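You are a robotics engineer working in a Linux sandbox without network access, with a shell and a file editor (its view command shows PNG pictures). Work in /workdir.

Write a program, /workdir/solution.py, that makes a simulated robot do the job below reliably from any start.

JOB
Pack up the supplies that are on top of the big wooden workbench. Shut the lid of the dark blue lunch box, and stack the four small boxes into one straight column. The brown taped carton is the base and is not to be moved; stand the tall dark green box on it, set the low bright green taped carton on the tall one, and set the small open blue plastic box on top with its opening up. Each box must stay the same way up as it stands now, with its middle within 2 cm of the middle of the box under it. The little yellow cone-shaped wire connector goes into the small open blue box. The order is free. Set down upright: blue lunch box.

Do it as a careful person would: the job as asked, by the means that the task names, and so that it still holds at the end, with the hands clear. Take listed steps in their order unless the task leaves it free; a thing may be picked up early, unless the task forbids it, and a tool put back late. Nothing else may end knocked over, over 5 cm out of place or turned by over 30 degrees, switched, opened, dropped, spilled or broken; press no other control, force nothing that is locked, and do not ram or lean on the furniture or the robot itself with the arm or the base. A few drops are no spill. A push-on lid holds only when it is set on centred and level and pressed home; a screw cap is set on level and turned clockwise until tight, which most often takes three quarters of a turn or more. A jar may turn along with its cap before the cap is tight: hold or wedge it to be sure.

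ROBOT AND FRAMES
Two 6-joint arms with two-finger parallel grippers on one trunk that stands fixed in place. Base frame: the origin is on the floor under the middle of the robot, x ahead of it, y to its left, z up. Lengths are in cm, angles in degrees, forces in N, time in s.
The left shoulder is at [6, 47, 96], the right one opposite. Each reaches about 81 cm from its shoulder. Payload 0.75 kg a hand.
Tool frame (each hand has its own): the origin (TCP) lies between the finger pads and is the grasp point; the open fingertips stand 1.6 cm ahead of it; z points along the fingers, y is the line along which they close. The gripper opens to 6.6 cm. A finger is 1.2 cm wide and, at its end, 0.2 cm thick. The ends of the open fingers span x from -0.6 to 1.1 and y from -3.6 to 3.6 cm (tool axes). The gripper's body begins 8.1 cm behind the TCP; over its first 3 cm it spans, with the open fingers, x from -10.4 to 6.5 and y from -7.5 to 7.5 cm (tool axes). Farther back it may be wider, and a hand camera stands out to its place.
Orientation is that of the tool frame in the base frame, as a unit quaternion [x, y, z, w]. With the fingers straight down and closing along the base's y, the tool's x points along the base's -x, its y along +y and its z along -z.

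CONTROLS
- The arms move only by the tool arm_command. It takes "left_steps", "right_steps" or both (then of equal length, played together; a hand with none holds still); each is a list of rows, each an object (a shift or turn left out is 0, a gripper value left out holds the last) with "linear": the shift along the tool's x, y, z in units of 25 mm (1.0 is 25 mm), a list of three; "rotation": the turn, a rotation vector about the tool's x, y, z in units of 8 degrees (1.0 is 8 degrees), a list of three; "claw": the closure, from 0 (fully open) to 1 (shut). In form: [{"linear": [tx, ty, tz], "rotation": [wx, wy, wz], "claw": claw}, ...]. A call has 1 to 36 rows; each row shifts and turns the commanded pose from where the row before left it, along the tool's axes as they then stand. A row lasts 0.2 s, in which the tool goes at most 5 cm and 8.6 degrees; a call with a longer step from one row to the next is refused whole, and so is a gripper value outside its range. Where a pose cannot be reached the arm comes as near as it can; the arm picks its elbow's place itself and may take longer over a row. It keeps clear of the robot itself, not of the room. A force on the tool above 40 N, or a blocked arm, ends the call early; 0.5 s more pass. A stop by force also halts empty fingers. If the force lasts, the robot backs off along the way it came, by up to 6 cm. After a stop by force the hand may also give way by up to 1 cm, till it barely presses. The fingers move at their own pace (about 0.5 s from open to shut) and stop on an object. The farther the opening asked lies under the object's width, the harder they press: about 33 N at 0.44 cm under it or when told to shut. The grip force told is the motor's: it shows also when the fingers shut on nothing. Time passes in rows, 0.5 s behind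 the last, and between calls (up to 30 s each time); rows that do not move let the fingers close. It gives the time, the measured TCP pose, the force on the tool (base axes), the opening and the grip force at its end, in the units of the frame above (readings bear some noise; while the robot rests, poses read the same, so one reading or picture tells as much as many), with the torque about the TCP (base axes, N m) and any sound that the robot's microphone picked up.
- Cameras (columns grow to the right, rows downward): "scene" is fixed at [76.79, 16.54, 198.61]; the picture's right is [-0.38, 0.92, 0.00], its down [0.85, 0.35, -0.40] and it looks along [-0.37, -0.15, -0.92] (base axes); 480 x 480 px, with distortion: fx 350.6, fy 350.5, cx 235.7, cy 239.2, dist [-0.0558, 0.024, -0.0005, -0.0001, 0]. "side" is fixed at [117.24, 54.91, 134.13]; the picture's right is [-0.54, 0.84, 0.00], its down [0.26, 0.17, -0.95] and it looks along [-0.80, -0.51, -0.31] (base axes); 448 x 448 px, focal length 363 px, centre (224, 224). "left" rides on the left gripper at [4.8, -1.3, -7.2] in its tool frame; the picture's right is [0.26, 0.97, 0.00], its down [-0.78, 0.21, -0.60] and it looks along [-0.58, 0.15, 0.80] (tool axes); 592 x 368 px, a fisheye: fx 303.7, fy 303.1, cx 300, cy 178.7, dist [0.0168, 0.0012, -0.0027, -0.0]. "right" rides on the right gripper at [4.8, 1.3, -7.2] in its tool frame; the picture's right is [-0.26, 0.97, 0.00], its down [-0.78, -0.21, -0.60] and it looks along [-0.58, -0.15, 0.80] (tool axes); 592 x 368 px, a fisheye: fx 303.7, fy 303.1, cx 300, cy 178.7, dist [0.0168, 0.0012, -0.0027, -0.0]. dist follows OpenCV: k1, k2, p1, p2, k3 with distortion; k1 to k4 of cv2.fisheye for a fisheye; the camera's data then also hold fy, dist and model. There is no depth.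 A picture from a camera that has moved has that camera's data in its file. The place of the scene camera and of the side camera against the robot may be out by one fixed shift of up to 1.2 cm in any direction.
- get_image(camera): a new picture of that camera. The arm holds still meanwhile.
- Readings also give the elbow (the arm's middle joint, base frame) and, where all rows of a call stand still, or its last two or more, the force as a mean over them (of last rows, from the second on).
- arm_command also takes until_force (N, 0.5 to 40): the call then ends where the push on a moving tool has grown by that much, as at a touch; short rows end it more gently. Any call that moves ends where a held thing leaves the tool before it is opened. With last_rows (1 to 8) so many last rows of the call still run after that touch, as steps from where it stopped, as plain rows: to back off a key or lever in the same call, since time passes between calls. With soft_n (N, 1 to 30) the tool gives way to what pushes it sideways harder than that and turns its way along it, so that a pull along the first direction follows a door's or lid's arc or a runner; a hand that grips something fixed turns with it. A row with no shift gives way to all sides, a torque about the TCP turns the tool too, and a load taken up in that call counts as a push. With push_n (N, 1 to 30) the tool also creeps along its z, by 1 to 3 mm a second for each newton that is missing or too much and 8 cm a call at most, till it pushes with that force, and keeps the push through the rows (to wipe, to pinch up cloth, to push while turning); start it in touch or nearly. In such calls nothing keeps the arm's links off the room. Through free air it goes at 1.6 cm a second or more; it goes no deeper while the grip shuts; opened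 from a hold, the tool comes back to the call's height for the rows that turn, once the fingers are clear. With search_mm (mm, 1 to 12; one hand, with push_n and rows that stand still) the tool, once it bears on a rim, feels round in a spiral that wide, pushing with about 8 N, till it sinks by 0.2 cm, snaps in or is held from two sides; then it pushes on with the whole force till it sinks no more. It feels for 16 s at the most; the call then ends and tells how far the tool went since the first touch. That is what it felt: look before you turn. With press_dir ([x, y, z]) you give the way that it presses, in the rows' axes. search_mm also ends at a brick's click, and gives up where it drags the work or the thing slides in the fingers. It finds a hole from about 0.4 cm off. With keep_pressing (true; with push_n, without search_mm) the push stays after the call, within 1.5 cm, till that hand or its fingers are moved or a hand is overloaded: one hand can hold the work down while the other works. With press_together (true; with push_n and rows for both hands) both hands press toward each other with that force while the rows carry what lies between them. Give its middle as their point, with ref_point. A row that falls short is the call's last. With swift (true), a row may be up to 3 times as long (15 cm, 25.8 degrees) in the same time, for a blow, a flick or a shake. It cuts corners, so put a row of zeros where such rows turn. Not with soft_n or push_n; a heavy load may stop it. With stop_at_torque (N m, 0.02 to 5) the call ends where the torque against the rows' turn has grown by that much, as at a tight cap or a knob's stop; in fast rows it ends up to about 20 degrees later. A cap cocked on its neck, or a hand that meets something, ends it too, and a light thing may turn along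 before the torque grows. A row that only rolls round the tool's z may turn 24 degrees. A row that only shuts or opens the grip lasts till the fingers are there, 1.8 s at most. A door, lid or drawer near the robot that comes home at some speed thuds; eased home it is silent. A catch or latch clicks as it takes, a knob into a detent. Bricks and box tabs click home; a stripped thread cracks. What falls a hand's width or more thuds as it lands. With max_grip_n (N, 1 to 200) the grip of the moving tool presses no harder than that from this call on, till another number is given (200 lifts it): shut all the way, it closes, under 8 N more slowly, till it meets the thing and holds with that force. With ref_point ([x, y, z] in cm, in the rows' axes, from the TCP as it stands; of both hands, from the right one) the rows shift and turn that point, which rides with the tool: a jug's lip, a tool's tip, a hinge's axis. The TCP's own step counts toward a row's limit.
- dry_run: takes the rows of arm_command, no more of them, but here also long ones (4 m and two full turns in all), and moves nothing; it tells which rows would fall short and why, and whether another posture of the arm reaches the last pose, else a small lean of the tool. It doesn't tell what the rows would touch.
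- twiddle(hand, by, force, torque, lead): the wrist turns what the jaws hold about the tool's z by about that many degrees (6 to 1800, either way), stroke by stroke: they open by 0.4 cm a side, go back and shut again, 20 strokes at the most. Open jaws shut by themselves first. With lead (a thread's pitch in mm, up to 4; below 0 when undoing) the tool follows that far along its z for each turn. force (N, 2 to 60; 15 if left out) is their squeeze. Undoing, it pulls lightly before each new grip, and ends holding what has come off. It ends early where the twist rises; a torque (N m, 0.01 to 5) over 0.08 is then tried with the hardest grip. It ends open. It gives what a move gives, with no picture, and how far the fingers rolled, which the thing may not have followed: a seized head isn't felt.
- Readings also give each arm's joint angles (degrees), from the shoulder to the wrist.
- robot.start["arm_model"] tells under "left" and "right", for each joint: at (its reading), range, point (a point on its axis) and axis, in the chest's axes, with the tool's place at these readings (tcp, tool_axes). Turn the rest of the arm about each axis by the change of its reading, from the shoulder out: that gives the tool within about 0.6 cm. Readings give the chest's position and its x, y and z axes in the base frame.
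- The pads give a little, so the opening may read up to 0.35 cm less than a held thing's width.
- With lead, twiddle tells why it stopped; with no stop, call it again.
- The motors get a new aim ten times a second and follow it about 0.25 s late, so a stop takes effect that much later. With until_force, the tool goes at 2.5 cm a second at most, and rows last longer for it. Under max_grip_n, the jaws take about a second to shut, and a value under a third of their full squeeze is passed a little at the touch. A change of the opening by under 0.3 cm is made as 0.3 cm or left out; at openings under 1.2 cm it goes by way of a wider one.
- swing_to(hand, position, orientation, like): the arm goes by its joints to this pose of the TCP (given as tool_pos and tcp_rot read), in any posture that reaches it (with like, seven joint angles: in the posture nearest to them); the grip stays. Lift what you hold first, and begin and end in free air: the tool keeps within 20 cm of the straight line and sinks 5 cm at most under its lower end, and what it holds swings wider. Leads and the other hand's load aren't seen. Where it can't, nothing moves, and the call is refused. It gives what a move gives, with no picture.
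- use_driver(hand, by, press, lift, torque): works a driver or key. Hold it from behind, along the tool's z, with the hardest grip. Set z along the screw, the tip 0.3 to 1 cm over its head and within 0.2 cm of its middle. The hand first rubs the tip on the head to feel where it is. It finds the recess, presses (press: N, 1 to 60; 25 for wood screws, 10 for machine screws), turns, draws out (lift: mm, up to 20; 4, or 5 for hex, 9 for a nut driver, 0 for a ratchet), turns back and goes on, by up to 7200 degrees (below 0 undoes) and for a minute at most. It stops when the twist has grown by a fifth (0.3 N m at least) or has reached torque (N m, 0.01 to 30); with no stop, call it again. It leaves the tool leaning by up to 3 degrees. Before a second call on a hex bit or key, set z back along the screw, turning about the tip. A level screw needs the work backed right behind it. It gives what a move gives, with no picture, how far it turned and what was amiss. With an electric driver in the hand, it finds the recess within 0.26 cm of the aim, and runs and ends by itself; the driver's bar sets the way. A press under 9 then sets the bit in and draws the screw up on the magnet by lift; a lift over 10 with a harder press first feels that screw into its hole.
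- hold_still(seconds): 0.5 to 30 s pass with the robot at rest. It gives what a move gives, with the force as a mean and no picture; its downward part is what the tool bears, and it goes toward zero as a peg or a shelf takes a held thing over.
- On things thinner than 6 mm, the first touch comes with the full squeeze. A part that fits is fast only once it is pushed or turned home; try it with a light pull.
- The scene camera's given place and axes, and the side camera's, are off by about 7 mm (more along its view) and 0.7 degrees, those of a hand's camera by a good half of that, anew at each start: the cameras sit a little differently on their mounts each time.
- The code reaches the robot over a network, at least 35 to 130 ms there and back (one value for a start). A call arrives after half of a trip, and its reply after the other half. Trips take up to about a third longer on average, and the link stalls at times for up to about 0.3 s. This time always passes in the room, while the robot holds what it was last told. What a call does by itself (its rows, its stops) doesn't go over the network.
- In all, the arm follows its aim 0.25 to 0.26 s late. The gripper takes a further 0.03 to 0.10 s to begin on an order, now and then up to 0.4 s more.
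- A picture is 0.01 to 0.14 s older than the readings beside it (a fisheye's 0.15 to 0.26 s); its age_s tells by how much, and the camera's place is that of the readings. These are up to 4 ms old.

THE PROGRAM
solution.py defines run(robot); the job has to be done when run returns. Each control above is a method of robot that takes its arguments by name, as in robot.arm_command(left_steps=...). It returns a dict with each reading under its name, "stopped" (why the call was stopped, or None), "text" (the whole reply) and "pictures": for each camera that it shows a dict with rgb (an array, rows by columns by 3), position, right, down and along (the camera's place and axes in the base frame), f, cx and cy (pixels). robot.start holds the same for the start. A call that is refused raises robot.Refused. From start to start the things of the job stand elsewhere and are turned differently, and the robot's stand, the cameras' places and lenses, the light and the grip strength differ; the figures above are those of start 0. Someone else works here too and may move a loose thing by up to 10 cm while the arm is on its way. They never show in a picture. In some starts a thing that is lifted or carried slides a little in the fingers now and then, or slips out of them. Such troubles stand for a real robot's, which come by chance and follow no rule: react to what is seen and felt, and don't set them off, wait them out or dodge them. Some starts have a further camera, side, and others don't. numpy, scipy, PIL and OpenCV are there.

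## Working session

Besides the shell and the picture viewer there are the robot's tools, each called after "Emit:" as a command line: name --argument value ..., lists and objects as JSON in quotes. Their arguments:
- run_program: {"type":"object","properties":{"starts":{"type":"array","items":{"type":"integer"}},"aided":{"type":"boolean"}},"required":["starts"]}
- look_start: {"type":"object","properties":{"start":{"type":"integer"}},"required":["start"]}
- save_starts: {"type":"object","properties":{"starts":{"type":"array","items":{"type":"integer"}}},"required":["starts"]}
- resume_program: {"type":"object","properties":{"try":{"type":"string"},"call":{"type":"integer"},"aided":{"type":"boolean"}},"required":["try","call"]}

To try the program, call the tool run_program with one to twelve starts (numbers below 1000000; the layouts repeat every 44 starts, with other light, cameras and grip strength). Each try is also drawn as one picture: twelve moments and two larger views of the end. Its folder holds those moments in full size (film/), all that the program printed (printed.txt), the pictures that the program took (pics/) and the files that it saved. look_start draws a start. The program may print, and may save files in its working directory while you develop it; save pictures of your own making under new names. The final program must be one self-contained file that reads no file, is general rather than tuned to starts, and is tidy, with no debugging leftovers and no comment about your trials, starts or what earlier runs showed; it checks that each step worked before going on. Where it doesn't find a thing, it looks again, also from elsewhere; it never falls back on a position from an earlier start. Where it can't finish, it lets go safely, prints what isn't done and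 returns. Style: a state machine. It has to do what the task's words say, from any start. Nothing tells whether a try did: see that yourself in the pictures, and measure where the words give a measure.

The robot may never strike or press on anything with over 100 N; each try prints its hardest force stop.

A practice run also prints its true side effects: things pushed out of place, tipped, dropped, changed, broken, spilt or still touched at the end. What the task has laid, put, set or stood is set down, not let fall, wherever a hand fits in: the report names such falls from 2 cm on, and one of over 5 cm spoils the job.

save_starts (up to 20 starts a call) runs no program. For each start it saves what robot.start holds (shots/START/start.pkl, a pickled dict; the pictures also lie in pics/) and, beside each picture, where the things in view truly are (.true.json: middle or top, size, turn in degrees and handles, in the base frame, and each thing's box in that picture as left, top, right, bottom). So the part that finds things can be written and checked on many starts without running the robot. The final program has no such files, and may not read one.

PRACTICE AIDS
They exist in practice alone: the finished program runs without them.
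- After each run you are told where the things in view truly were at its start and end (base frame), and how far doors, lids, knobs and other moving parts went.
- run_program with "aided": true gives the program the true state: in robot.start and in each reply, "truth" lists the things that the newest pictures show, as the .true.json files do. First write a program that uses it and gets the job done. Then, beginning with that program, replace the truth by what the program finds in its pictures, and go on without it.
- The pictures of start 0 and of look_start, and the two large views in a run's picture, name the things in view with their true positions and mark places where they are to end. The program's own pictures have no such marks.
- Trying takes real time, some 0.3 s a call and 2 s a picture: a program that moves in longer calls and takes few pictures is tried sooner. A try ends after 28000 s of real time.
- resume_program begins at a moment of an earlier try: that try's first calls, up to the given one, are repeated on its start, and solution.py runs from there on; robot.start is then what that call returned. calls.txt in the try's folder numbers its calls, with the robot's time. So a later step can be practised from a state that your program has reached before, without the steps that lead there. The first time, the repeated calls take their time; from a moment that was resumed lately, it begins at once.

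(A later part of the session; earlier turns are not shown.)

```bash
cd /workdir/dev; cat parts/10_head.py parts/55_eyes.py parts/50_world.py
```

```text
"""Shut the lunch box, put the wire connector into the open box and stack the four boxes.

The scene camera gives the layout. A hand's own camera lines its fingers up with what it grips,
and the other hand's camera watches each box on to the column. Boxes that the stacking arm
cannot reach are passed to it by way of the bench.

Lengths are in cm, angles in degrees, forces in N. A pose is a 4 x 4 matrix in the base frame.
"""
import contextlib
import copy
import itertools
from collections import Counter
from dataclasses import dataclass
from enum import Enum, IntEnum, auto

import cv2
import numpy as np
from scipy.linalg import block_diag
from scipy.spatial.transform import Rotation

BENCH = 90.0
WORK_AREA = ((40.0, 82.0), (-64.0, 66.0))
CLUTTER_X = 77.0
X, Y, Z = np.eye(3)
RANDOM = np.random.default_rng(0)


class Trouble(Exception):
    """A step did not work out."""


class Stopped(Trouble):
    """The robot ended a move early."""


# ---------------------------------------------------------------------------------- geometry

def turn(axis, degrees):
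    """Rotation matrices about axis 0, 1 or 2."""
    angle = np.radians(np.asarray(degrees, float))
    i, j = (axis + 1) % 3, (axis + 2) % 3
    matrix = np.zeros(angle.shape + (3, 3))
    matrix[..., axis, axis] = 1
    matrix[..., i, i] = matrix[..., j, j] = np.cos(angle)
    matrix[..., j, i], matrix[..., i, j] = np.sin(angle), -np.sin(angle)
    return matrix


def pose_of(position=(0, 0, 0), axes=np.eye(3)):
    position = np.asarray(position, float)
    pose = np.zeros(np.broadcast_shapes(position.shape[:-1], axes.shape[:-2]) + (4, 4))
    pose[..., :3, :3], pose[..., :3, 3], pose[..., 3, 3] = axes, position, 1
    return pose


def inverse(pose):
    axes = np.swapaxes(pose[..., :3, :3], -1, -2)
    return pose_of(-(axes @ pose[..., :3, 3:])[..., 0], axes)


def carry(pose, points):
    """Points given in a pose's frame, in the frame around it."""
    return points @ np.swapaxes(pose[..., :3, :3], -1, -2) + pose[..., None, :3, 3]


def shifted(pose, shift):
    return pose_of(shift) @ pose


def twist(values, pivot):
    """The motion by a shift and a rotation vector (six values) about a pivot."""
    axes = Rotation.from_rotvec(values[..., 3:].reshape(-1, 3), degrees=True).as_matrix()
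    axes = axes.reshape(values.shape[:-1] + (3, 3))
    return pose_of(values[..., :3] + pivot - axes @ pivot, axes)


def between(start, end):
    """The shift and the rotation vector, in base axes, from one pose to another."""
    turned = Rotation.from_matrix(end[:3, :3] @ start[:3, :3].T).as_rotvec(degrees=True)
    return np.r_[end[:3, 3] - start[:3, 3], turned]


def wrap(angle, period=360):
    return (angle + period / 2) % period - period / 2


def heading(vector):
    return np.degrees(np.arctan2(vector[..., 1], vector[..., 0]))


def lean(pose):
    return np.degrees(np.arccos(np.clip(pose[..., 2, 2], -1, 1)))


def norm(vectors):
    return np.sqrt((np.asarray(vectors) ** 2).sum(-1))


def grid(*ranges):
    return np.stack(np.meshgrid(*ranges, indexing="ij"), -1).reshape(-1, len(ranges))


def cells(length, spacing):
    """The middles of equal cells that fill a length centred on zero."""
    count = max(1, round(length / spacing))
    return (np.arange(count) + 0.5) * length / count - length / 2


def resampled(rows, places, new_places):
    return np.transpose([np.interp(new_places, places, column) for column in rows.T])


def ramp(values, zero, one):
    return np.clip((values - zero) / (one - zero), 0, 1)


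def sound(fit):
    """Whether a fit can be trusted. Blur takes the more colour from a thing the smaller it shows."""
    fill = fit.fill * (1 + 4 / np.sqrt(fit.area + 10))
    least_fill = 0.35 if fit.outline > 0.8 and fit.area > 2000 else 0.52
    return fit.shown > 0.15 and fill > least_fill and fit.outline > 0.45 and fill * fit.outline > 0.32


def quality(fit):
    return fit.fill * fit.outline


class Eyes:
    """Takes the pictures and keeps the world in step with them."""

    STANDING_DOUBTS = [0.7, 0.7, 0.15, 0.5, 0.5, 4], [1.8, 1.8, 0.3, 1, 1, 12]
    HELD_DOUBTS = [0.8, 0.8, 0.8, 3, 3, 3], [1.8, 0.9, 2.2, 3, 14, 3]  # it slides only along the pads

    def __init__(self, robot, world):
        self.robot, self.world = robot, world
        self.calibrated = set()

    def picture(self, camera):
        return View(self.robot.get_image(camera=camera)["pictures"][camera], camera)

    def arms_in(self, view):
        """What the arms hide in a view: their balls, grown to close the gaps between them."""
        arms = [arm for arm in self.world.arms if arm.side != view.camera]
        return np.concatenate([arm.balls_at(arm.joints) for arm in arms]) + [0, 0, 0, 1.0]

    def hand_view(self, arm):
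        """A picture by the hand's camera, with the fingers masked."""
        view = self.picture(arm.side)
        arm.read_tool(view.pose @ inverse(arm.given_mount))  # an arm at rest may creep
        if arm not in self.calibrated and arm.load is None:
            self.calibrate(arm, view)
        view.pose = arm.pose @ arm.mount
        pixels = view.pixels(carry(inverse(arm.mount), finger_edges(arm.opening, 6))).astype(np.int32)
        for step, side in itertools.product(range(5), range(2)):
            cv2.fillConvexPoly(view.open, cv2.convexHull(np.vstack(pixels[step:step + 2, :, side])), 0)
        view.open = cv2.erode(view.open, np.ones((11, 11)))
        return view

    def calibrate(self, arm, view):
        """Find how the hand's camera sits on its mount from where it shows the fingertips."""
        view.pose = arm.mount
        for attempt in range(10):
            fit = Fit(view, fingertips(arm.opening), np.eye(4), np.zeros(6),
                      np.diag([0.35, 0.35, 0.35, 0.3, 0.3, 0.3]), arm.mount[:3, 3])
            fit.state = RANDOM.normal(size=6) * min(attempt, 1)
            if fit.polish((14, 10, 6, 4, 3, 3)).outline > 0.9:
                arm.mount = fit.camera
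                self.calibrated.add(arm)
                return

    @staticmethod
    def blobs(view, thing, count=3):
        """The places on the bench where a patch of the thing's colour and size shows best."""
        places = grid(*[np.arange(*ends, 0.5) for ends in WORK_AREA], [BENCH + thing.size[2] * 0.7])
        points = carry(inverse(view.pose), places)
        width = thing.size[:2].mean()
        blur = width * view.focal[0] / np.percentile(norm(points), 25) / 4
        match = view.matches[thing.paints].max(0) * view.open
        peaks = cv2.GaussianBlur(match, (0, 0), blur) - cv2.GaussianBlur(match, (0, 0), 2.5 * blur)
        scores = view.sample(peaks, view.pixels(points).reshape(-1, 4, 2)).ravel()
        while count and scores.max() > 0.08:
            best = places[scores.argmax()]
            yield np.r_[best[:2], BENCH + thing.size[2] / 2]
            scores[norm(places - best) < 0.7 * width + 1] = 0
            count -= 1

    def find(self, view, thing, balls):
        """Search the whole bench for a thing; the fit, or None."""
        spread, fits = 0.12 * thing.size[:2].mean() + 0.2, []
        for place in self.blobs(view, thing):
            fits += [Fit(view, thing.shape, pose_of(place, turn(2, yaw)), [spread, spread, 0, 0, 0, 20],
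                         blocks=self.world.blocks(thing), balls=balls).sketch() for yaw in (0, 60, -60)]
            fits = [fit for fit in fits if sound(fit) and fit.shown > 0.4 and fit.outline > 0.5]
            if any(quality(fit) > 0.6 for fit in fits):
                break
        return max(fits, key=quality, default=None)

    def locate(self, view, thing, balls, insist):
        """Look for a thing where it is believed to be, then elsewhere; whether it is accounted for.

        A thing whose place is hidden counts as there, unless we insist on seeing it.
        """
        for doubt in () if thing.pose is None else (0.7, 2.0):
            fit = Fit(view, thing.shape, thing.pose, [doubt, doubt, 0, 0, 0, 7 * doubt],
                      blocks=self.world.blocks(thing), balls=balls).judge()
            if fit.shown < 0.5 and not insist:
                return True
            fit = fit.sketch()
            if sound(fit):
                if doubt * norm(fit.state) > 1.1:
                    thing.pose = fit.pose
                return True
        fit = self.find(view, thing, balls)
        if fit:
            thing.pose = fit.pose
        return fit is not None

    def read_lid(self, view, balls):
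        """Tell from the lunch box's outline how far its lid stands open."""
        box, scores = self.world.lunch_box, {}
        for angle in (0, 80, LID_OPEN):
            fit = Fit(view, lunch_box(angle), box.pose, [1, 1, 0, 0, 0, 5],
                      blocks=self.world.blocks(box), balls=balls).sketch()
            scores[angle] = quality(fit) * fit.fill ** 2 * fit.area
        self.world.set_lid(max(scores, key=scores.get))

    def survey(self, view, things, insist_on=()):
        """Bring the places of these things up to date; those that are missing."""
        world, balls = self.world, self.arms_in(view)
        if world.lunch_box in things and world.lunch_box.pose is not None and not world.latched:
            self.read_lid(view, balls)
        things = sorted(things, key=lambda thing: 0 if thing.pose is None else -thing.middle[2])
        missing = [thing for thing in things if thing not in world.pile[:-1]
                   and not self.locate(view, thing, balls, thing in insist_on)]
        corners = [thing.corners() for thing in things if thing not in missing]
        world.front = min([world.front] + [points[:, 0].min() - 0.5 for points in corners])
        return missing

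    def holds_connector(self, view):
        """Whether yellow shows through the open box's mouth, in its blue shade."""
        box = self.world.open_box
        mouth = grid(*[cells(length - 1, 0.2) for length in box.size[:2]], [box.size[2] / 2])
        pixels = view.pixels(carry(inverse(view.pose) @ box.pose, mouth))
        _, green, blue = view.sample(view.rgb * view.open[..., None], pixels[None])[0].T
        return (blue < 0.9 * green - 1).sum() > 3

    def sight(self, arm, thing):
        """Fit a thing in the hand camera's picture and learn from it where the hand truly is."""
        view, camera_doubt = self.hand_view(arm), arm.camera_doubt()
        blocks = self.world.blocks(thing) + [(hand.pose @ hand.grip, hand.load.size)
                                             for hand in self.world.arms if hand.load]

        def fit_of(shape, turn_doubt=1):
            return Fit(view, shape, thing.pose, [0.1, 0.1, 0, 0, 0, turn_doubt], camera_doubt,
                       arm.pose[:3, 3], blocks, self.arms_in(view)).solve()

        fit = fit_of(thing.shape)
        if thing is self.world.connector and fit.outline < 0.75:
            lying = {yaw: fit_of(winged_cone(yaw), 15) for yaw in range(0, 360, 45)}
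            yaw = max(lying, key=lambda yaw: lying[yaw].merit())
            yaw += heading((inverse(thing.pose) @ lying[yaw].pose)[:3, 0])
            fit = max(fit, fit_of(winged_cone()), fit_of(winged_cone(yaw)), key=Fit.merit)
        if not sound(fit) or norm(fit.state) > 5.5:
            return False
        thing.pose, thing.shape = fit.pose, fit.shape
        arm.correct(fit.camera @ inverse(arm.mount), camera_doubt @ fit.covariance[-6:, -6:] @ camera_doubt.T)
        return True

    def measure(self, view, box, guess):
        """A box's pose by a hand's camera whose place is known, or None.

        The wider doubt is used only where it explains the picture clearly better.
        """
        doubt, wider_doubt = self.STANDING_DOUBTS if box in self.world.standing() else self.HELD_DOUBTS

        def fit_with(doubt):
            return Fit(view, box.shape, guess, doubt, blocks=self.world.blocks(box),
                       balls=self.arms_in(view)).solve()

        fit = fit_with(doubt)
        if not sound(fit) or fit.outline < 0.88:
            wider = fit_with(wider_doubt)
            if not sound(fit) or wider.merit() > fit.merit() + 0.12:
                fit = wider
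        return fit.pose if sound(fit) else None

    def gauge(self, arm, box, believed):
        """Where a box is, by one picture of this hand's camera and by what was believed.

        The picture tells little about distance, so that is mostly kept unless the box has moved.
        """
        view = self.hand_view(arm)
        seen = self.measure(view, box, believed)
        if seen is None:
            raise Trouble(f"the {box.name} does not show where it should be")
        ray = believed[:3, 3] - view.pose[:3, 3]
        along = np.outer(ray, ray) / (ray @ ray)
        miss = between(believed, seen)
        if norm(miss[:3] - along @ miss[:3]) < 1.5 and norm(miss[:3]) < 2.5 and norm(miss[3:]) < 8:
            miss = np.r_[miss[:3] - 0.65 * along @ miss[:3], 0.35 * miss[3:] + 0.65 * along @ miss[3:]]
        return twist(miss, believed[:3, 3]) @ believed


# ------------------------------------------------------------------------------------ things

@dataclass(eq=False)
class Thing:
    """A thing of the job: its colours, the force to grip it with, its weight in kg, and its pose."""
    name: str
    shape: Shape
    paints: list
    squeeze: float = 0.0
    weight: float = 0.0
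    pose: np.ndarray = None

    @property
    def size(self):
        return self.shape.size

    @property
    def middle(self):
        return self.pose[:3, 3]

    def fills(self, opening):
        """Whether fingers that stop at this opening have the thing between them."""
        return self.size[1] - 0.9 < opening < max(self.size[1] + 0.45, 2.6)

    def stood_under(self, pose, level=BENCH):
        """Its pose when it stands upright on a level under this pose."""
        return pose_of(np.r_[pose[:2, 3], level + self.size[2] / 2], turn(2, heading(pose[:3, 0])))

    def corners(self, pose=None):
        return carry(self.pose if pose is None else pose, grid(*np.outer(self.size, [-0.5, 0.5])))

    def balls(self):
        """Points all over its surface, in its own frame."""
        points = grid(*[np.linspace(-length, length, int(length / 2.4) + 2) / 2 for length in self.size])
        points = points[(np.abs(points) > self.size / 2 - 0.01).any(-1)]
        return np.c_[points, np.zeros(len(points))]


class World:
    """The arms, and the things of the job where they are believed to be."""

    def __init__(self, robot):
        self.arms = [Arm(robot, side) for side in ("left", "right")]
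        self.base = Thing("brown carton", taped_carton((11, 7, 6), Paint.BROWN, Paint.BROWN_SIDE, 2.42, 2.75),
                          [Paint.BROWN, Paint.TAPE])
        self.tall_box = Thing("tall dark green box", plain_box((8.5, 6, 15), Paint.GLOSSY_DARK, 0.2),
                              [Paint.DARK], squeeze=25, weight=0.35)
        self.low_box = Thing("bright green carton",
                             taped_carton((9, 5, 4), Paint.GREEN, Paint.GREEN_SIDE, 2.45, 1.83),
                             [Paint.GREEN], squeeze=20, weight=0.15)
        self.open_box = Thing("open blue box", plain_box((9.5, 5.7, 7), Paint.GLOSSY_BLUE, 0.25, 0.27),
                              [Paint.BLUE], squeeze=15, weight=0.05)
        self.connector = Thing("wire connector", winged_cone(), [Paint.YELLOW], squeeze=10)
        self.lunch_box = Thing("lunch box", lunch_box(LID_OPEN), [Paint.NAVY])
        self.boxes = [self.base, self.tall_box, self.low_box, self.open_box]
        self.front = np.inf  # the least x at which the bench is known to bear things
        self.lid_angle = LID_OPEN
        self.latched = self.stowed = False
        self.setbacks = 0  # failures since the job last got further

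    def whims(self, count):
        """Random costs that make a choice come out differently after it has failed."""
        return RANDOM.uniform(0, 0.6 * self.setbacks, count)

    def other(self, arm):
        return self.arms[arm is self.arms[0]]

    def under(self, box):
        return self.boxes[self.boxes.index(box) - 1]

    def offset(self, box):
        """How far a box is from where it belongs on the one under it."""
        support = self.under(box)
        return box.middle - support.middle - Z * (support.size[2] + box.size[2]) / 2

    @property
    def pile(self):
        """The base and the boxes that are somewhere above it."""
        return [self.base] + [box for box in self.boxes[1:] if box in self.placed()
                              and box.middle[2] > BENCH + box.size[2] / 2 + 2]

    @property
    def column(self):
        """The boxes that stand well on one another, from the base up.

        One that is yet to be built on is held to a closer limit, as it is still easy to set right.
        """
        def stands_well(box):
            limit = 1.15 if box is self.pile[-1] and box is not self.open_box else 1.65
            return box in self.pile and self.base.pose is not None and norm(self.offset(box)) < limit

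        return [self.base, *itertools.takewhile(stands_well, self.boxes[1:])]

    def settle(self, thing):
        """Believe a thing that has left the fingers to stand upright on what is under it."""
        top = [box for box in self.pile if box is not thing][-1]
        x, y, z = thing.middle - top.middle
        on_top = thing in self.boxes and z > top.size[2] / 2 and np.hypot(x, y) < 3.5
        thing.pose = thing.stood_under(thing.pose, top.middle[2] + top.size[2] / 2 if on_top else BENCH)

    def set_lid(self, angle):
        self.lid_angle, self.lunch_box.shape = angle, lunch_box(angle)

    def standing(self):
        """The things that are neither in a hand nor put away."""
        things = [self.lunch_box] + self.boxes + [self.connector] * (not self.stowed)
        return [thing for thing in things if all(arm.load is not thing for arm in self.arms)]

    def placed(self):
        return [thing for thing in self.standing() if thing.pose is not None]

    def blocks(self, *without):
        things = [thing for thing in self.placed() if thing not in without]
        blocks = [(thing.pose, thing.size) for thing in things]
        if self.lunch_box in things:
            blocks.append((self.lunch_box.pose @ lid_pose(self.lid_angle) @ pose_of(Z * LID_THICKNESS / 2),
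                           np.r_[LUNCH_BOX_SIZE[:2] + [1, 0], LID_THICKNESS]))
        return blocks

    def obstacles(self, *without):
        """The blocks, and one more for whatever lies on the bench behind the things of the job."""
        return self.blocks(*without) + [(pose_of((CLUTTER_X + 20, 0, BENCH)), np.array([40, 200, 14]))]
```

```bash
cd /workdir/dev; cat parts/60_plan.py
```

```text
# ---------------------------------------------------------------------------------- planning

EITHER_END = pose_of(axes=turn(2, [0, 180]))


def gaps(balls, blocks):
    """The least distance of each set of balls from the blocks."""
    gap = np.full(balls.shape[:-2], 50.0)
    for pose, size in blocks:
        out = np.abs((balls[..., :3] - pose[:3, 3]) @ pose[:3, :3]) - size / 2
        distances = norm(np.maximum(out, 0)) + np.minimum(out.max(-1), 0) - balls[..., 3]
        gap = np.minimum(gap, distances.min(-1))
    return gap


def heights(balls):
    return (balls[..., 2] - balls[..., 3]).min(-1) - BENCH


def strain(joints):
    """The cost of postures that are stretched, folded or near the wrist's dead point."""
    elbow, wrist = joints[..., 2], np.abs(joints[..., 4])
    cost = (4 * ramp(elbow, 60, 28) ** 2 + 10 * ramp(elbow, 43, 28) ** 2 + 3 * ramp(elbow, 135, 165) ** 2
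            + 0.5 * ramp(wrist, 14, 4) + 0.5 * ramp(wrist, 70, 120))
    return np.where(allowed(joints), cost, np.inf)


def posture_costs(arm, poses, blocks, opening=WIDE_OPEN, room=2.5, least=0.25):
    """The cost of putting the tool at each of these poses: `room` around it is ample."""
    joints = arm.joints_at(poses)
    costs = strain(joints)
    reached = np.isfinite(costs)
    balls = arm.balls_at(joints[reached], opening)
    gap = np.minimum(gaps(balls, blocks), heights(balls) + np.minimum(1.5 * heights(balls), 1.2))
    costs[reached] += np.where(gap > least, 4 * ramp(gap, room, least) ** 2, np.inf)
    return costs


def pitched(yaw, pitch):
    """The tool's axes when it points along yaw, dipped by pitch, with its camera underneath."""
    return turn(2, yaw) @ turn(1, 90 + np.asarray(pitch))


def backed(poses, distance):
    return poses @ pose_of(-np.multiply.outer(distance, Z))


@dataclass
class Grasps:
    """Ways to grip a thing: the tool's poses in the thing's frame, how far back along its fingers
    the hand is clear of the thing, and their costs; the opening, and the weight to be borne."""
    poses: np.ndarray
    gates: np.ndarray
    costs: np.ndarray
    opening: float
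    weight: float = 0.0

    def __getitem__(self, index):
        return Grasps(self.poses[index], self.gates[index], self.costs[index], self.opening, self.weight)

    def overload(self, arm, places):
        """Per place of the thing and per grasp, from 0 to 1 as the shoulder nears its limit."""
        joints = arm.joints_at(places[..., None, :, :] @ self.poses)
        return np.nan_to_num(ramp(burden(joints, self.weight), STRENGTH - 0.07, STRENGTH + 0.01))

    def access(self, arm, places, blocks):
        """Per place of the thing and per grasp, the cost of going in, lifting and backing out."""
        tools = places[..., None, :, :] @ self.poses
        costs = np.array([posture_costs(arm, poses, blocks, self.opening) for poses in
                          (tools, shifted(tools, 2 * Z), backed(tools, self.gates / 2),
                           backed(tools, self.gates + 1))])
        return costs.max(0) + 0.3 * costs.mean(0) + self.overload(arm, places)


def box_grasps(box, off_centre_cost):
    """Grips across the box's width near its top, from its near end or from above."""
    length, _, height = box.size
    depths = (2.5, 4) if height > 10 else (1.5, 2.8) if height > 5 else (1.1, 1.7)
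    backs = np.linspace(-1, 1, 7) * (length / 2 - 0.9)
    pitch, back, depth = grid(np.r_[12:40:4, 40:91:10], backs, depths).T
    poses = pose_of(np.c_[-back, 0 * back, height / 2 - depth], pitched(0, pitch))
    slope = np.radians(pitch)
    past_end, past_top = (length / 2 - back + 1.8) / (np.cos(slope) + 1e-6), (depth + 1.8) / np.sin(slope)
    gates = 1.8 + np.minimum(past_end, past_top)
    costs = off_centre_cost * (back / 3) ** 2 + 0.2 * (depth == depths[0]) + 0.5 * (back < 0)
    body = carry_balls(poses, hand_balls(WIDE_OPEN)[24:])
    clear = ((back >= 0) | (pitch >= 50)) & (gaps(body, [(np.eye(4), box.size)]) > 1)
    clear &= heights(body) + BENCH + height / 2 > 0.15
    return Grasps(poses, gates, costs, WIDE_OPEN, box.weight)[clear]


def connector_grasps():
    """Grips from any side, with the fingertips just above the bench."""
    yaw, pitch = grid(np.arange(0, 360, 15), np.arange(40, 91, 10)).T
    poses = pose_of(axes=pitched(yaw, pitch))
    poses = shifted(poses, -poses[:, :3, :3] @ (FINGERTIP - 0.7 * Z) - 0.1 * Z)
    on_wings = np.sin(np.radians(yaw)) ** 2
    costs = 0.4 * on_wings + 1.5 * on_wings ** 3 + 0.01 * np.abs(pitch - 70)
    return Grasps(poses, np.full(len(yaw), 5.0), costs, 4.0)


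def drop_poses(box, away):
    """Tool poses, in the open box's frame, with the fingertips in it; and their costs.

    The hand leans from the heading `away` in that frame, or from the nearer end of the box.
    """
    end = away - wrap(away, 180)
    way, tilt, roll, along, depth = grid(np.linspace(end, away, 3), np.arange(0, 46, 7.5), [-90, 0, 90],
                                         np.arange(-1, 3.1, 0.5), np.arange(2.6, 4.7, 0.5)).T
    axes = pitched(way, 90 - tilt) @ turn(2, roll + way - end)
    tips = np.outer(along, turn(2, end) @ X) + np.outer(box.size[2] / 2 - depth, Z)
    poses = pose_of(tips - axes @ FINGERTIP, axes)
    points = carry(poses, finger_edges(RELEASE_OPENING + 0.5, 26)[:, :2].reshape(-1, 3))
    room = np.maximum((box.size[:2] / 2 - 0.27 - np.abs(points[..., :2])).min(-1),
                      points[..., 2] - box.size[2] / 2).min(-1)
    fall = depth.max() - depth
    costs = 1.5 * ramp(room, 0.9, 0.3) + 2 * fall + 3 * fall ** 2
    return Grasps(poses, depth + 1.8, costs, RELEASE_OPENING)[room > 0.3]


def pulling_touches(box, side):
    """Two ways to draw a box towards one of its long sides with one finger's pad: hooked behind
    the other side, or laid on the top. With each comes how far to aim below it."""
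    _, width, height = box.size / 2
    for opening, offsets, depth, press, pitches, rolls in (
            (WIDE_OPEN, [-width - 0.6, -width - 1.1], 1.2, 0.0, np.arange(40, 66, 5), np.arange(0, 41, 10)),
            (3.6, [width - 1.0], -0.3, 2.8, [30], [75])):
        yaws, backs = np.arange(0, 71, 7.5), [0, 1.5, 2.5, 3.4]
        yaw, pitch, roll, back, offset = grid(yaws, pitches, rolls, backs, offsets).T
        axes = pitched(-side * yaw, pitch) @ turn(2, -side * roll)
        tips = np.c_[-back, side * offset, np.full_like(back, height - depth)]
        poses = pose_of(tips - axes @ (FINGERTIP - side * Y * opening / 2), axes)
        points = np.pad(finger_edges(opening, 26).reshape(-1, 3), ((0, 0), (0, 1)))
        room = gaps(carry_balls(poses, np.r_[points, hand_balls(opening)]), [(np.eye(4), box.size)])
        gates = 1.8 + (depth + 1.8) / np.sin(np.radians(pitch))
        costs = ramp(room, 0.6, 0.2) + press * (1 + 0.1 * back)
        yield Grasps(poses, gates, costs, opening)[room > 0.15], press


def easing_shift(world, arm, box):
    """The shift along the bench that brings a gripped box near enough for the shoulder to lift it."""
    slant, length = grid(np.arange(-60, 61, 15), np.arange(0, 8.1, 0.5)).T
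    shifts = turn(2, heading(arm.shoulder - box.middle) + slant) @ X * length[:, None]
    tools, blocks = shifted(arm.pose, shifts), world.obstacles(box)
    lanes = shifted(box.pose, np.multiply.outer([0.3, 0.6, 1], shifts))
    gap = gaps(carry_balls(lanes, box.balls()), blocks).min(0)
    free = (gap >= min(gap[0], 1.2)) & (box.corners(lanes[-1])[..., 0].min(-1) > world.front)
    excess = np.maximum(burden(arm.joints_at(tools), box.weight) - STRENGTH + 0.04, 0)
    costs = 150 * excess + 0.3 * length + 0.3 * posture_costs(arm, tools, blocks, arm.opening)
    return shifts[np.where(free & np.isfinite(costs), costs, np.inf).argmin()]


def lid_arc(world, arm):
    """The poses in which the shut fingers push the lid over from behind, and their cost."""
    box = world.lunch_box
    angles = np.r_[LID_OPEN, np.arange(LID_OPEN, 19, -5), 5]
    touches = np.outer(3.2 + 2 * ramp(angles, 70, 20), X) + LID_THICKNESS * Z
    tips = carry(box.pose @ lid_pose(angles), touches[:, None])[:, 0]
    tips[0] -= 3.5 * box.pose[:3, 0]
    tips[-2, :2] = tips[-1, :2]
    facing = heading(box.pose[:3, 0])
    radial = wrap(heading(box.middle - arm.shoulder) - facing)
    yaw, first, last = grid([0, np.clip(radial, -20, 20)], [25, 35, 45], [55, 65, 75]).T[..., None]
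    axes = pitched(facing + yaw, last + (first - last) * ramp(angles, 20, LID_OPEN))
    poses = pose_of(tips - axes @ FINGERTIP, axes)
    costs = posture_costs(arm, poses, world.obstacles(box), 0).max(-1)
    costs += (np.abs(first - 35) + np.abs(last - 75))[:, 0] / 50
    return poses[costs.argmin()], costs.min()


@dataclass
class Transfer:
    """One arm takes a thing from where it stands, with one grasp, to the column or the bench.

    With `press` the thing is not gripped but pulled along the bench.
    """
    cost: float
    arm: Arm
    thing: Thing
    start: np.ndarray
    grasp: Grasps
    place: np.ndarray = None
    support: Thing = None
    press: float = None
    joints_at_grip: np.ndarray = None


def cheapest(options):
    return min(options, key=lambda option: option.cost)


class Planner:
    """Chooses the next transfer. A layout maps things to poses, which may be still to come."""

    DETOUR = 2.5
    USUAL_FETCH = 4.5
    TIGHT = 9.0
    HOPELESS = 20.0
    PULL_LENGTH = 6.5

    def __init__(self, world, unstacking=False):
        self.world = world
        self.fixed = world.obstacles(*world.boxes, world.connector)
        self.layout = {thing: thing.pose for thing in world.placed() if thing is not world.lunch_box}
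        self.pending = [box for box in world.boxes
                        if box not in world.column or (unstacking and box is world.pile[-1])]
        self.grasps = {box: box_grasps(box, 0.4 if box is world.open_box else 1.2) for box in self.pending}
        for grasps in self.grasps.values():
            grasps.costs += world.whims(len(grasps.costs))

    def blocks(self, layout, *without):
        return self.fixed + [(pose, thing.size) for thing, pose in layout.items() if thing not in without]

    def ahead(self, layout, box):
        """The layout when it is this box's turn to go on to the column."""
        layout = dict(layout)
        for earlier in self.pending[:self.pending.index(box)]:
            support = self.world.under(earlier)
            layout[earlier] = shifted(layout[support], Z * (support.size[2] + earlier.size[2]) / 2)
        return layout

    def take(self, arm, box, layout):
        """The box's pose with either end towards the hand, and the cost of each grasp on each."""
        ends = layout[box] @ EITHER_END
        return ends, self.grasps[box].access(arm, ends, self.blocks(layout, box)) + self.grasps[box].costs

    def put(self, arm, box):
        """The box's poses on the column in every heading, and the cost of each grasp at each."""
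        layout, support = self.ahead(self.layout, box), self.world.under(box)
        yaws = np.arange(0, 360, 7.5)
        places = layout[support] @ pose_of(Z * (support.size[2] + box.size[2]) / 2, turn(2, yaws))
        grasps = self.grasps[box]
        costs = grasps.access(arm, places, self.blocks(layout, box)) + 5 * grasps.overload(arm, places) ** 4
        return places, costs + 0.5 * np.abs(np.sin(np.radians(yaws)))[:, None]

    def stack(self, arm, box):
        """This arm's best transfer of a box straight to the column."""
        (ends, take), (places, put) = self.take(arm, box, self.layout), self.put(arm, box)
        costs = take.min(0) + put.min(0)
        best = costs.argmin()
        return Transfer(costs[best], arm, box, ends[take[:, best].argmin()], self.grasps[box][best],
                        places[put[:, best].argmin()], self.world.under(box))

    def drop(self, arm, layout):
        """How the arm best reaches into the open box, and the cost."""
        box = self.world.open_box
        drops = drop_poses(box, heading(layout[box][:3, 3] - arm.shoulder) - heading(layout[box][:3, 0]))
        blocks = self.blocks(layout, box, self.world.connector)
        costs = drops.costs + 0.5 * drops.access(arm, layout[box], blocks)
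        return drops[costs.argmin()], costs.min()

    def fetch(self, layout):
        """The best transfer of the connector to the open box."""
        connector, grasps, options = self.world.connector, connector_grasps(), []
        for arm in self.world.arms:
            costs = grasps.access(arm, layout[connector], self.blocks(layout, connector)) + grasps.costs
            if np.isfinite(costs.min()):
                costs += self.drop(arm, layout)[1]
            options.append(Transfer(costs.min(), arm, connector, layout[connector], grasps[costs.argmin()]))
        return cheapest(options)

    def fetches(self, layout):
        """The connector's transfer before each of the boxes that are still to be stacked."""
        return [self.fetch(self.ahead(layout, box)) for box in self.pending]

    def grip_cost(self, box, layout):
        """How hard a box will be to grip when its turn comes."""
        later = self.ahead(layout, box)
        return min(self.HOPELESS, *[self.take(arm, box, later)[1].min() for arm in self.world.arms])

    def pull(self, layout):
        """The best way to draw the low box, which the base can hem in, out sideways."""
        box = self.world.low_box
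        blocks, best = self.blocks(layout, box), Transfer(np.inf, None, box, None, None)
        for slant, end, side in itertools.product((0, -45, 45), layout[box] @ EITHER_END, (-1, 1)):
            if slant and best.cost < self.TIGHT:
                break
            way = shifted(end, np.outer([0, 0.5, 1], side * self.PULL_LENGTH * turn(2, slant) @ end[:3, 1]))
            gap = gaps(carry_balls(way, box.balls()), blocks)
            if gap[1:].min() < min(gap[0], 1.5) - 0.5 or box.corners(way[-1])[:, 0].min() < self.world.front:
                continue
            after = self.grip_cost(box, {**layout, box: way[-1]})
            for arm, (touches, press) in itertools.product(self.world.arms, pulling_touches(box, side)):
                costs = touches.access(arm, way, blocks).max(0) + touches.costs + 0.1 * after
                costs += self.world.whims(len(costs))
                if costs.min() < best.cost:
                    best = Transfer(costs.min(), arm, box, end, touches[costs.argmin()], way[-1], press=press)
        return best

    def hindrances(self, layout):
        """How hard each thing will be to get at when its turn comes."""
        world, costs = self.world, {box: self.grip_cost(box, layout) for box in self.pending}
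        if costs.get(world.low_box, 0) > self.TIGHT:
            costs[world.low_box] = min(costs[world.low_box], self.TIGHT + 0.5 * self.pull(layout).cost)
        if world.connector in layout:
            excess = cheapest(self.fetches(layout)).cost - self.USUAL_FETCH
            costs[world.connector] = np.clip(excess, 0, self.HOPELESS)
        return costs

    def free_spots(self, box):
        """Poses on the bench among the things of the job, in every heading, and their costs."""
        front = self.world.front
        x, y, yaw = grid(np.arange(front + 3, CLUTTER_X - 8, 2.5), np.arange(-45, 46, 3.0),
                         np.arange(0, 360, 15.0)).T
        spots = pose_of(np.c_[x, y, np.full_like(x, BENCH + box.size[2] / 2)], turn(2, yaw))
        spots = spots.reshape(-1, 24, 4, 4)
        foot = carry_balls(spots, box.balls()[box.balls()[:, 2] < 0.01 - box.size[2] / 2] + [0, 0, 1, 0])
        gap = gaps(foot, self.blocks(self.layout, box))
        return spots, np.where((foot[..., 0].min(-1) > front) & (gap > 2), 2 * ramp(gap, 5, 2), np.inf)

    def by_spot(self, arm, box, spots, blocks, costs):
        """For each spot, the best of the grasps with these costs elsewhere, and its whole cost."""
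        chosen = np.argsort(costs)[:24]
        chosen = chosen[costs[chosen] <= costs.min() + 2]
        table = np.full(spots.shape[:2] + (len(chosen),), np.inf)
        if np.isfinite(costs.min()):
            radial = heading(spots[..., :3, 3] - arm.shoulder)
            facing = np.abs(wrap(heading(spots[..., :3, 0]) - radial)) < 110
            table[facing] = self.grasps[box][chosen].access(arm, spots[facing], blocks) + costs[chosen]
        return chosen[table.argmin(-1)], table.min(-1)

    def set_aside(self, box, limit=np.inf):
        """The best transfer of a box to a spot on the bench from which it can go on, or None.

        Its cost takes in the way on to the column and what the other things are hindered by then.
        """
        spots, costs = self.free_spots(box)
        spots[np.isinf(costs)] = np.nan
        later = self.blocks(self.ahead(self.layout, box), box)
        onward = np.min([self.by_spot(arm, box, spots, later, self.put(arm, box)[1].min(0)
                                      + self.grasps[box].costs)[1] for arm in self.world.arms], axis=0)
        costs += np.minimum(onward, np.roll(onward, 12, 1)) + self.DETOUR
        transfer = None
        for arm in self.world.arms:
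            ends, take = self.take(arm, box, self.layout)
            grasps, totals = self.by_spot(arm, box, spots, self.blocks(self.layout, box), take.min(0))
            totals += costs
            for _ in range(10):
                best = np.unravel_index(totals.argmin(), totals.shape)
                if totals[best] >= limit:
                    break
                hindrances = self.hindrances({**self.layout, box: spots[best]})
                cost = totals[best] + sum(hindrances.values()) - hindrances[box]
                if cost < limit:
                    limit, end = cost, ends[take[:, grasps[best]].argmin()]
                    transfer = Transfer(cost, arm, box, end, self.grasps[box][grasps[best]], spots[best])
                totals[norm(spots[..., :2, 3] - spots[best][:2, 3]) < 7] = np.inf
        return transfer

    def hems_in(self, top, box):
        """Whether a box that cannot be got at could be if the top box were off the column."""
        layout = {thing: pose for thing, pose in self.layout.items() if thing is not top}
        return any(np.isfinite(self.take(arm, box, layout)[1].min()) for arm in self.world.arms)

    def clear_top(self):
        top = self.world.pile[-1]
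        transfer = Planner(self.world, unstacking=True).set_aside(top)
        if transfer is None:
            raise Trouble(f"no arm can take the {top.name} off the column")
        return transfer

    def next_transfer(self):
        """The connector or the next box, unless it pays to move some box on the bench first."""
        arms, first, top = self.world.arms, self.pending[0], self.world.pile[-1]
        if top in self.pending[1:]:
            return self.clear_top()
        fetches = self.fetches(self.layout) if self.world.connector in self.layout else []
        fetch_now = fetches and fetches[0].cost < cheapest(fetches).cost + 0.5
        if fetch_now and fetches[0].cost < self.USUAL_FETCH + self.DETOUR:
            return fetches[0]
        direct = cheapest(self.stack(arm, first) for arm in arms)
        hindrances = self.hindrances(self.layout)
        transfer, gain = fetches[0] if fetch_now else direct, 0
        for box in self.pending:
            least = min((self.put(arm, box)[1] + self.grasps[box].costs).min() for arm in arms)
            own = min(direct.cost, 2 * self.HOPELESS) if box is first else least + hindrances[box]
            cost = own + sum(hindrances.values()) - hindrances[box]
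            detour = self.set_aside(box, cost - gain) if cost - gain > least + self.DETOUR else None
            if detour:
                transfer, gain = detour, cost - detour.cost
        low_box = self.world.low_box
        if not gain and self.TIGHT < hindrances.get(low_box, 0) < self.grip_cost(low_box, self.layout):
            return self.pull(self.layout)
        if np.isfinite(transfer.cost):
            return transfer
        if top is self.world.base or not self.hems_in(top, first):
            raise Trouble(f"no arm can take the {first.name} to the column")
        return self.clear_top()
```

```bash
cd /workdir/dev; cat parts/40_arm.py
```

```text
# -------------------------------------------------------------------------------------- arms

UPPER_ARM, FOREARM, HAND, ELBOW_BEND = 30.594, 30.0, 20.0, 11.31
JOINT_LIMITS = np.array([[-130, -90, 26, -168, -100, -168], [130, 66, 166, 168, 122, 168]])
COMPLIANCE = np.array([0.19, 0.19, 0.15, 0.35, 0.35, 0.35])  # degrees per N m
DEAD_ZONE = 10.0  # of the wrist's bend, where its two rolling joints line up
STRENGTH = 2.2  # the greatest burden that a shoulder can raise
WIDE_OPEN, RELEASE_OPENING, SLIM_OPENING = 6.6, 2.6, 1.7
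FINGERTIP = np.array([0.3, 0, 1.6])
REST = {"linear": [0, 0, 0]}


def links(joints):
    """The elbow, the wrist and the tool's pose, counted from the shoulder."""
    q = np.moveaxis(joints, -1, 0)
    swing = turn(2, q[0])
    elbow = (swing @ turn(1, q[1] + ELBOW_BEND))[..., 2] * UPPER_ARM
    forearm = swing @ turn(1, q[1] + q[2])
    wrist = elbow + forearm[..., 2] * FOREARM
    axes = forearm @ turn(2, q[3]) @ turn(1, q[4]) @ turn(2, q[5])
    return elbow, wrist, pose_of(wrist + axes[..., 2] * HAND, axes)


def joints_for(tool):
    """The inverse of links, with the forearm rolled by under 90 degrees; NaN out of reach."""
    wrist = tool[..., :3, 3] - tool[..., :3, 2] * HAND
    span = np.where(norm(wrist) < UPPER_ARM + FOREARM, np.maximum(norm(wrist), 1), np.nan)
    slope = np.degrees(np.arctan2(norm(wrist[..., :2]), wrist[..., 2]))
    upper, lower = (np.degrees(np.arccos(np.clip((a * a + span * span - b * b) / (2 * a * span), -1, 1)))
                    for a, b in ((UPPER_ARM, FOREARM), (FOREARM, UPPER_ARM)))
    rest = np.swapaxes(turn(2, heading(wrist)) @ turn(1, slope + lower), -1, -2) @ tool[..., :3, :3]
    way = np.where(rest[..., 0, 2] < 0, -1, 1)[..., None]
    return np.stack([heading(wrist), slope - upper - ELBOW_BEND, upper + lower + ELBOW_BEND,
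                     heading(way * rest[..., :, 2]), way[..., 0] * lean(rest),
                     heading(way * rest[..., 2, :] * [-1, 1, 1])], -1)


def flipped(joints):
    """The other posture of the wrist for the same pose."""
    return wrap(joints * [1, 1, 1, 1, -1, 1] + [0, 0, 0, 180, 0, 180])


def allowed(joints):
    return ((joints > JOINT_LIMITS[0]) & (joints < JOINT_LIMITS[1])).all(-1)


def burden(joints, weight):
    """What the arm and a load in kg weigh about the shoulder; a level upper arm alone gives 1."""
    upper, lower = np.sin(np.radians([joints[..., 1] + ELBOW_BEND, joints[..., 1] + joints[..., 2]]))
    return upper + 0.6 * lower + weight * norm(links(joints)[2][..., :2, 3]) / 30


def jacobian(joints):
    """The tool's shift and turn for a degree of each joint."""
    tools = links(joints + np.r_[np.zeros((1, 6)), 0.01 * np.eye(6)])[2]
    return np.transpose([between(tools[0], tool) for tool in tools[1:]]) / 0.01


def joints_near(joints, tool, stiffness):
    """Joints near the given ones that put the TCP at the tool's place, turned nearly like it."""
    weights = np.array([30, 30, 30, 1, 1, 1])
    moved = joints.copy()
    for _ in range(3):
        slopes = np.r_[jacobian(moved) * weights[:, None], stiffness * np.eye(6)]
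        misses = np.r_[between(links(moved)[2], tool) * weights, stiffness * (joints - moved)]
        moved = moved + np.clip(np.linalg.lstsq(slopes, misses, rcond=None)[0], -10, 10)
    return moved


def hand_balls(opening):
    """The hand's outline in the tool frame, as balls (x, y, z, radius); the fingers come first."""
    fingers = [(0.3 - 0.07 * min(depth, 3) + across * (0.5 + 0.29 * depth),
                side * (opening / 2 + 0.16 + 0.41 * depth), 1.6 - depth, 0)
               for depth in (0, 1.5, 3, 4.5, 6, 7.5) for across in (-1, 1) for side in (-1, 1)]
    rail = [(0, y, -10, 2.6) for y in np.linspace(-5.5, 5.5, 5)]
    cameras = [(4.7, y, -8.2, 1.8) for y in (-1.5, 1.5)] + [(-9, 0, -12, 3.5)]
    return np.array(fingers + rail + cameras + [(4, 0, -11, 2.6), (-1, 0, -14, 3.5), (0, 0, -19, 4.5)])


def finger_edges(opening, steps):
    """Points along the four edges of each finger, from its tip: by step, edge and finger."""
    outer = hand_balls(opening)[:24, :3].reshape(6, 2, 2, 3)
    corners = np.concatenate([outer, outer * [1, 0, 1] + np.sign(outer) * Y * opening / 2], 1)
    return np.linspace(corners[0], corners[-1], steps)


def carry_balls(pose, balls):
    middles = carry(pose, balls[:, :3])
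    return np.concatenate([middles, np.broadcast_to(balls[:, 3:], middles.shape[:-1] + (1,))], -1)


class Arm:
    """One arm: where its hand truly is, and how to make its soft joints go where they should.

    The true pose is that of the joints as read plus `error` (six joint offsets and a shift),
    which is learnt from the hand's camera.
    """

    ERROR_AT_START = np.diag([0.6, 0.6, 0.8, 2.5, 2.0, 2.5, 2.0, 2.0, 0.7]) ** 2
    ERROR_PER_MOVE = np.diag([0.2, 0.2, 0.3, 0.8, 0.8, 0.8, 0.3, 0.3, 0.3]) ** 2

    def __init__(self, robot, side):
        self.robot, self.side = robot, side
        self.outward = 1 if side == "left" else -1
        self.shoulder = np.array([6.0, 47.0 * self.outward, 96.0])
        self.signs = np.where([1, 0, 0, 1, 0, 1], -self.outward, 1)
        self.home = np.array([10.0 * self.outward, -25, 85, 0, 100, 0])
        self.error, self.error_doubt = np.zeros(9), self.ERROR_AT_START
        self.extra_lag, self.stretched = np.zeros((2, 6)), 62.0
        self.load = self.grip = None
        self.clicks = 0
        self.read(robot.start)
        self.aim = self.joints_at_look = self.joints
        self.aim_known = False
        self.mount = self.given_mount = inverse(self.pose) @ camera_pose(robot.start["pictures"][side])

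    def read(self, reply):
        self.opening = reply[f"{self.side}_gripper_width"]
        self.joints = np.delete(reply[f"{self.side}_joint angles"], 2) * self.signs
        axes = Rotation.from_quat(reply[f"{self.side}_tcp_rot"]).as_matrix()
        self.read_tool(pose_of(reply[f"{self.side}_tool_pos"], axes))

    def read_tool(self, tool):
        self.joints = joints_near(self.joints, shifted(tool, -self.shoulder), 0.5)

    @property
    def origin(self):
        return self.shoulder + self.error[6:]

    @property
    def pose(self):
        return self.pose_at(self.joints)

    @property
    def weight(self):
        return self.load.weight if self.load else 0

    def pose_at(self, joints):
        return shifted(links(joints + self.error[:6])[2], self.origin)

    def joints_at(self, poses):
        return joints_for(shifted(poses, -self.origin)) - self.error[:6]

    def balls_at(self, joints, opening=None):
        """The hand and the forearm in the base frame."""
        elbow, wrist, tool = links(joints + self.error[:6])
        hand = carry_balls(tool, hand_balls(self.opening if opening is None else opening))
        forearm = elbow[..., None, :] + np.linspace(0, 0.85, 6)[:, None] * (wrist - elbow)[..., None, :]
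        forearm = np.concatenate([forearm, np.full(forearm.shape[:-1] + (1,), 4.0)], -1)
        return np.concatenate([hand, forearm], -2) + np.r_[self.origin, 0]

    def blocks(self):
        """Blocks around the whole arm, for the other one to keep clear of."""
        elbow, wrist, _ = links(self.joints)
        q = self.joints
        return [(pose_of(self.origin + elbow / 2, turn(2, q[0]) @ turn(1, q[1])), np.array([16, 9, 38])),
                (pose_of(self.origin + (elbow + wrist) / 2, turn(2, q[0]) @ turn(1, q[1] + q[2])),
                 np.array([9, 9, 38])),
                (self.pose @ pose_of((-2.5, 0, -15.5)), np.array([20, 16, 16])),
                (self.pose @ pose_of((0, 0, -3)), np.array([6, self.opening + 6, 9]))]

    def camera_doubt(self):
        """How far off the hand's pose may be (see Fit), after the way gone since the last look."""
        travel = np.abs(self.joints - self.joints_at_look).max()
        self.error_doubt = self.error_doubt + self.ERROR_PER_MOVE * np.clip(travel / 30, 0.2, 1.5)
        self.joints_at_look = self.joints
        return np.linalg.cholesky(self.error_slopes() @ self.error_doubt @ self.error_slopes().T)

    def error_slopes(self):
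        return np.c_[jacobian(self.joints + self.error[:6]), np.eye(6, 3)]

    def correct(self, pose, covariance):
        """Take in a better estimate of the hand's pose."""
        slopes = self.error_slopes()
        before = slopes @ self.error_doubt @ slopes.T
        gain = self.error_doubt @ slopes.T @ np.linalg.inv(before)
        for _ in range(3):
            self.error = self.error + gain @ between(self.pose, pose)
        self.error_doubt = self.error_doubt - 0.9 * gain @ (before - covariance) @ gain.T

    def forget_error(self):
        self.error, self.error_doubt = np.zeros(9), self.ERROR_AT_START

    def lag(self, joints, ways):
        """How far weight and friction keep each joint from its aim after a move that way."""
        lever = burden(joints, self.weight)
        sag = np.array([-0.05, 0.35 + 1.05 * lever, 0.33 + 0.4 * self.weight, 0, 0, 0])
        friction = np.array([0.24, 0.66 + 0.35 * abs(lever), 0.53, 0.35, 0.35, 0.3])
        rising, falling = self.extra_lag
        return sag + (rising + falling) / 2 + ways * ((rising - falling) / 2 - friction)

    def aims_along(self, path):
        """What to command so that the joints follow a path, and the way each one goes last."""
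        lag, ways = np.where([0, 1, 1, 0, 0, 0], self.lag(path[0], 0), path[0] - self.aim), np.zeros(6)
        aims = [self.aim]
        for before, after in zip(path[:-1], path[1:]):
            moving = np.abs(after - before) > 0.02
            ways = np.where(moving, np.sign(after - before), ways)
            lag = np.where(moving, self.lag(after, ways), lag)
            aims += [before - lag, after - lag] if len(aims) == 1 else [after - lag]
        return np.array(aims), ways

    def awkward(self, path):
        """Which steps of a path are better made by the joints than by rows.

        Rows fall short at the wrist's dead point. Where the arm is stretched and the shoulder and
        the elbow turn against each other, their friction reads as a great force and stops them.
        """
        moves, middles = np.diff(path, axis=0), (path[:-1] + path[1:]) / 2
        opposed = (moves[:, 1] * moves[:, 2] < 0) & (middles[:, 2] < self.stretched)
        return opposed | (np.abs(middles[:, 4]) < DEAD_ZONE)

    @staticmethod
    def rows_along(aims, pace):
        """Rows of at most `pace` cm each that start and end gently."""
        tools = links(aims)[2]
        steps = np.max([norm(np.diff(tools[:, :3, 3], axis=0)) / pace,
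                        norm(np.diff(aims, axis=0)) / min(1.5 * pace + 1, 5.5),
                        np.abs(np.diff(aims[:, 1:], axis=0).sum(-1)) / 6], axis=0)
        done = np.r_[0, np.cumsum(steps + 1e-6)]
        count = int(np.ceil(done[-1])) + 2
        speeds = np.minimum(1, 0.45 * np.minimum(np.arange(count, 0, -1), np.arange(count) + 1))
        marks = np.r_[0, np.cumsum(speeds)] * done[-1] / speeds.sum()
        tools = links(resampled(aims, done, marks))[2]
        moves = [between(np.eye(4), move) for move in inverse(tools[:-1]) @ tools[1:]]
        return [{"linear": (move[:3] / 2.5).tolist(), "rotation": (move[3:] / 8).tolist()}
                for move in moves]

    def heed(self, reply):
        """Take in the reply to a move, and raise what went wrong in it."""
        self.read(reply)
        self.clicks += "click" in reply["text"]
        stopped = reply["stopped"] or "out of reach" in reply["text"] and "short of its aim"
        if stopped:
            self.aim, self.aim_known = self.joints, False
        if self.load and not self.load.fills(self.opening):
            lost, self.load = self.load, None
            lost.pose = self.pose @ self.grip
            raise Trouble(f"the {lost.name} slipped out of the fingers")
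        if stopped:
            raise Stopped(f"the {self.side} arm stopped: {stopped}")

    def send(self, rows, **options):
        for first in range(0, len(rows), 36):
            self.heed(self.robot.arm_command(**{f"{self.side}_steps": rows[first:first + 36]}, **options))

    def glide(self, aims, pace):
        self.aim = aims[-1]
        self.send(self.rows_along(aims, pace) + [REST] * 2)

    def swing(self, aim, pace=0.5):
        """Go by the joints, which also settles where the command stands; by rows if that is refused."""
        tool = shifted(links(aim)[2], self.shoulder)
        try:
            reply = self.robot.swing_to(
                hand=self.side, position=tool[:3, 3].tolist(),
                orientation=Rotation.from_matrix(tool[:3, :3]).as_quat().tolist(),
                like=np.insert(aim * self.signs, 2, 0).tolist())
        except self.robot.Refused:
            return self.glide(np.array([self.aim, aim]), pace)
        self.aim, self.aim_known = aim, True
        self.heed(reply)

    def follow(self, path, pace, touching=False):
        """Go along a path of joints, and learn from where they come to rest."""
        if not self.aim_known:
            self.swing(self.joints - self.lag(self.joints, 0))
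        aims, ways = self.aims_along(path)
        awkward = self.awkward(np.r_[path[:1], path])
        awkward[0] = awkward[1]
        cuts = np.r_[0, np.flatnonzero(np.diff(awkward)) + 1, len(awkward)]
        for first, last in zip(cuts[:-1], cuts[1:]):
            if not awkward[first]:
                self.glide(aims[first:last + 1], pace)
                continue
            for index in [*range(first + 1, last, max(int(pace), 1)), last]:
                self.swing(aims[index], pace)
        if awkward[-1]:
            self.send([REST] * 2)
        if not touching:
            miss = (self.joints - path[-1]) * np.where([0, 0, 0, 1, 0, 1], not awkward[-1], 1)
            self.extra_lag += 0.6 * np.clip(miss, -0.8, 0.8) * [ways > 0, ways < 0]
            self.aim_known &= np.abs(miss).max() < 2

    def persist(self, path_from_here, pace, touching=False):
        """Follow a path and go on after a stop, the more often if it may be due to friction."""
        for tries in itertools.count(1):
            try:
                return self.follow(path_from_here(), pace, touching)
            except Stopped:
                self.stretched = min(max(self.stretched, self.joints[2] + 6), 80)
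                if tries >= (12 if self.joints[2] < 66 else 3):
                    raise

    def line(self, goals):
        """The joints along the straight ways from pose to pose."""
        path = [self.joints]
        for goal in np.reshape(goals, (-1, 4, 4)):
            begin = self.pose_at(path[-1])
            move = between(begin, goal)
            count = int(max(norm(move[:3]), norm(move[3:]) / 3)) + 1
            for share in np.arange(1, count + 1) / count:
                pose = shifted(twist(move * share, begin[:3, 3]) @ begin, -self.origin)
                path.append(joints_near(path[-1] + self.error[:6], pose, 0.15) - self.error[:6])
        if not allowed(path[-1]):
            raise Trouble(f"the {self.side} arm cannot reach that far")

    def slide(self, goal, pace=1.0, within=0.3):
        """Go straight to a pose, and make up for what the joints fall short of it."""
        for _ in range(3):
            self.persist(lambda: self.line(goal), pace)
            if norm(between(self.pose, goal)[:3]) < within:
                return
        if norm(between(self.pose, goal)[:3]) > within + 0.7:
            raise Trouble(f"something holds up the {self.side} arm")

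    def touch_down(self, goal, farthest=2.0, step=0.4):
        """Sink to a pose and on below it, until something holds the hand up by more than a step."""
        for depth in np.arange(step, farthest + step, step):
            self.persist(lambda: self.line(shifted(goal, -depth * Z)), 0.6, touching=True)
            if self.pose[2, 3] > goal[2, 3] - depth + step + 0.05:
                return
        raise Trouble(f"the {self.side} hand meets nothing under it")

    def press(self, force):
        """Bear down with about this force, by aiming the soft joints beyond where they are."""
        give = COMPLIANCE * np.degrees(-force / 100) * jacobian(self.joints)[2]
        self.swing(self.joints + give - self.lag(self.joints, np.clip(4 * give, -1, 1)))

    def set_opening(self, opening, **options):
        self.send([{"claw": float(np.clip(1 - opening / WIDE_OPEN, 0, 1))}, REST], **options)

    def release(self, opening):
        self.load = None
        self.set_opening(max(opening, self.opening + 0.6))
```

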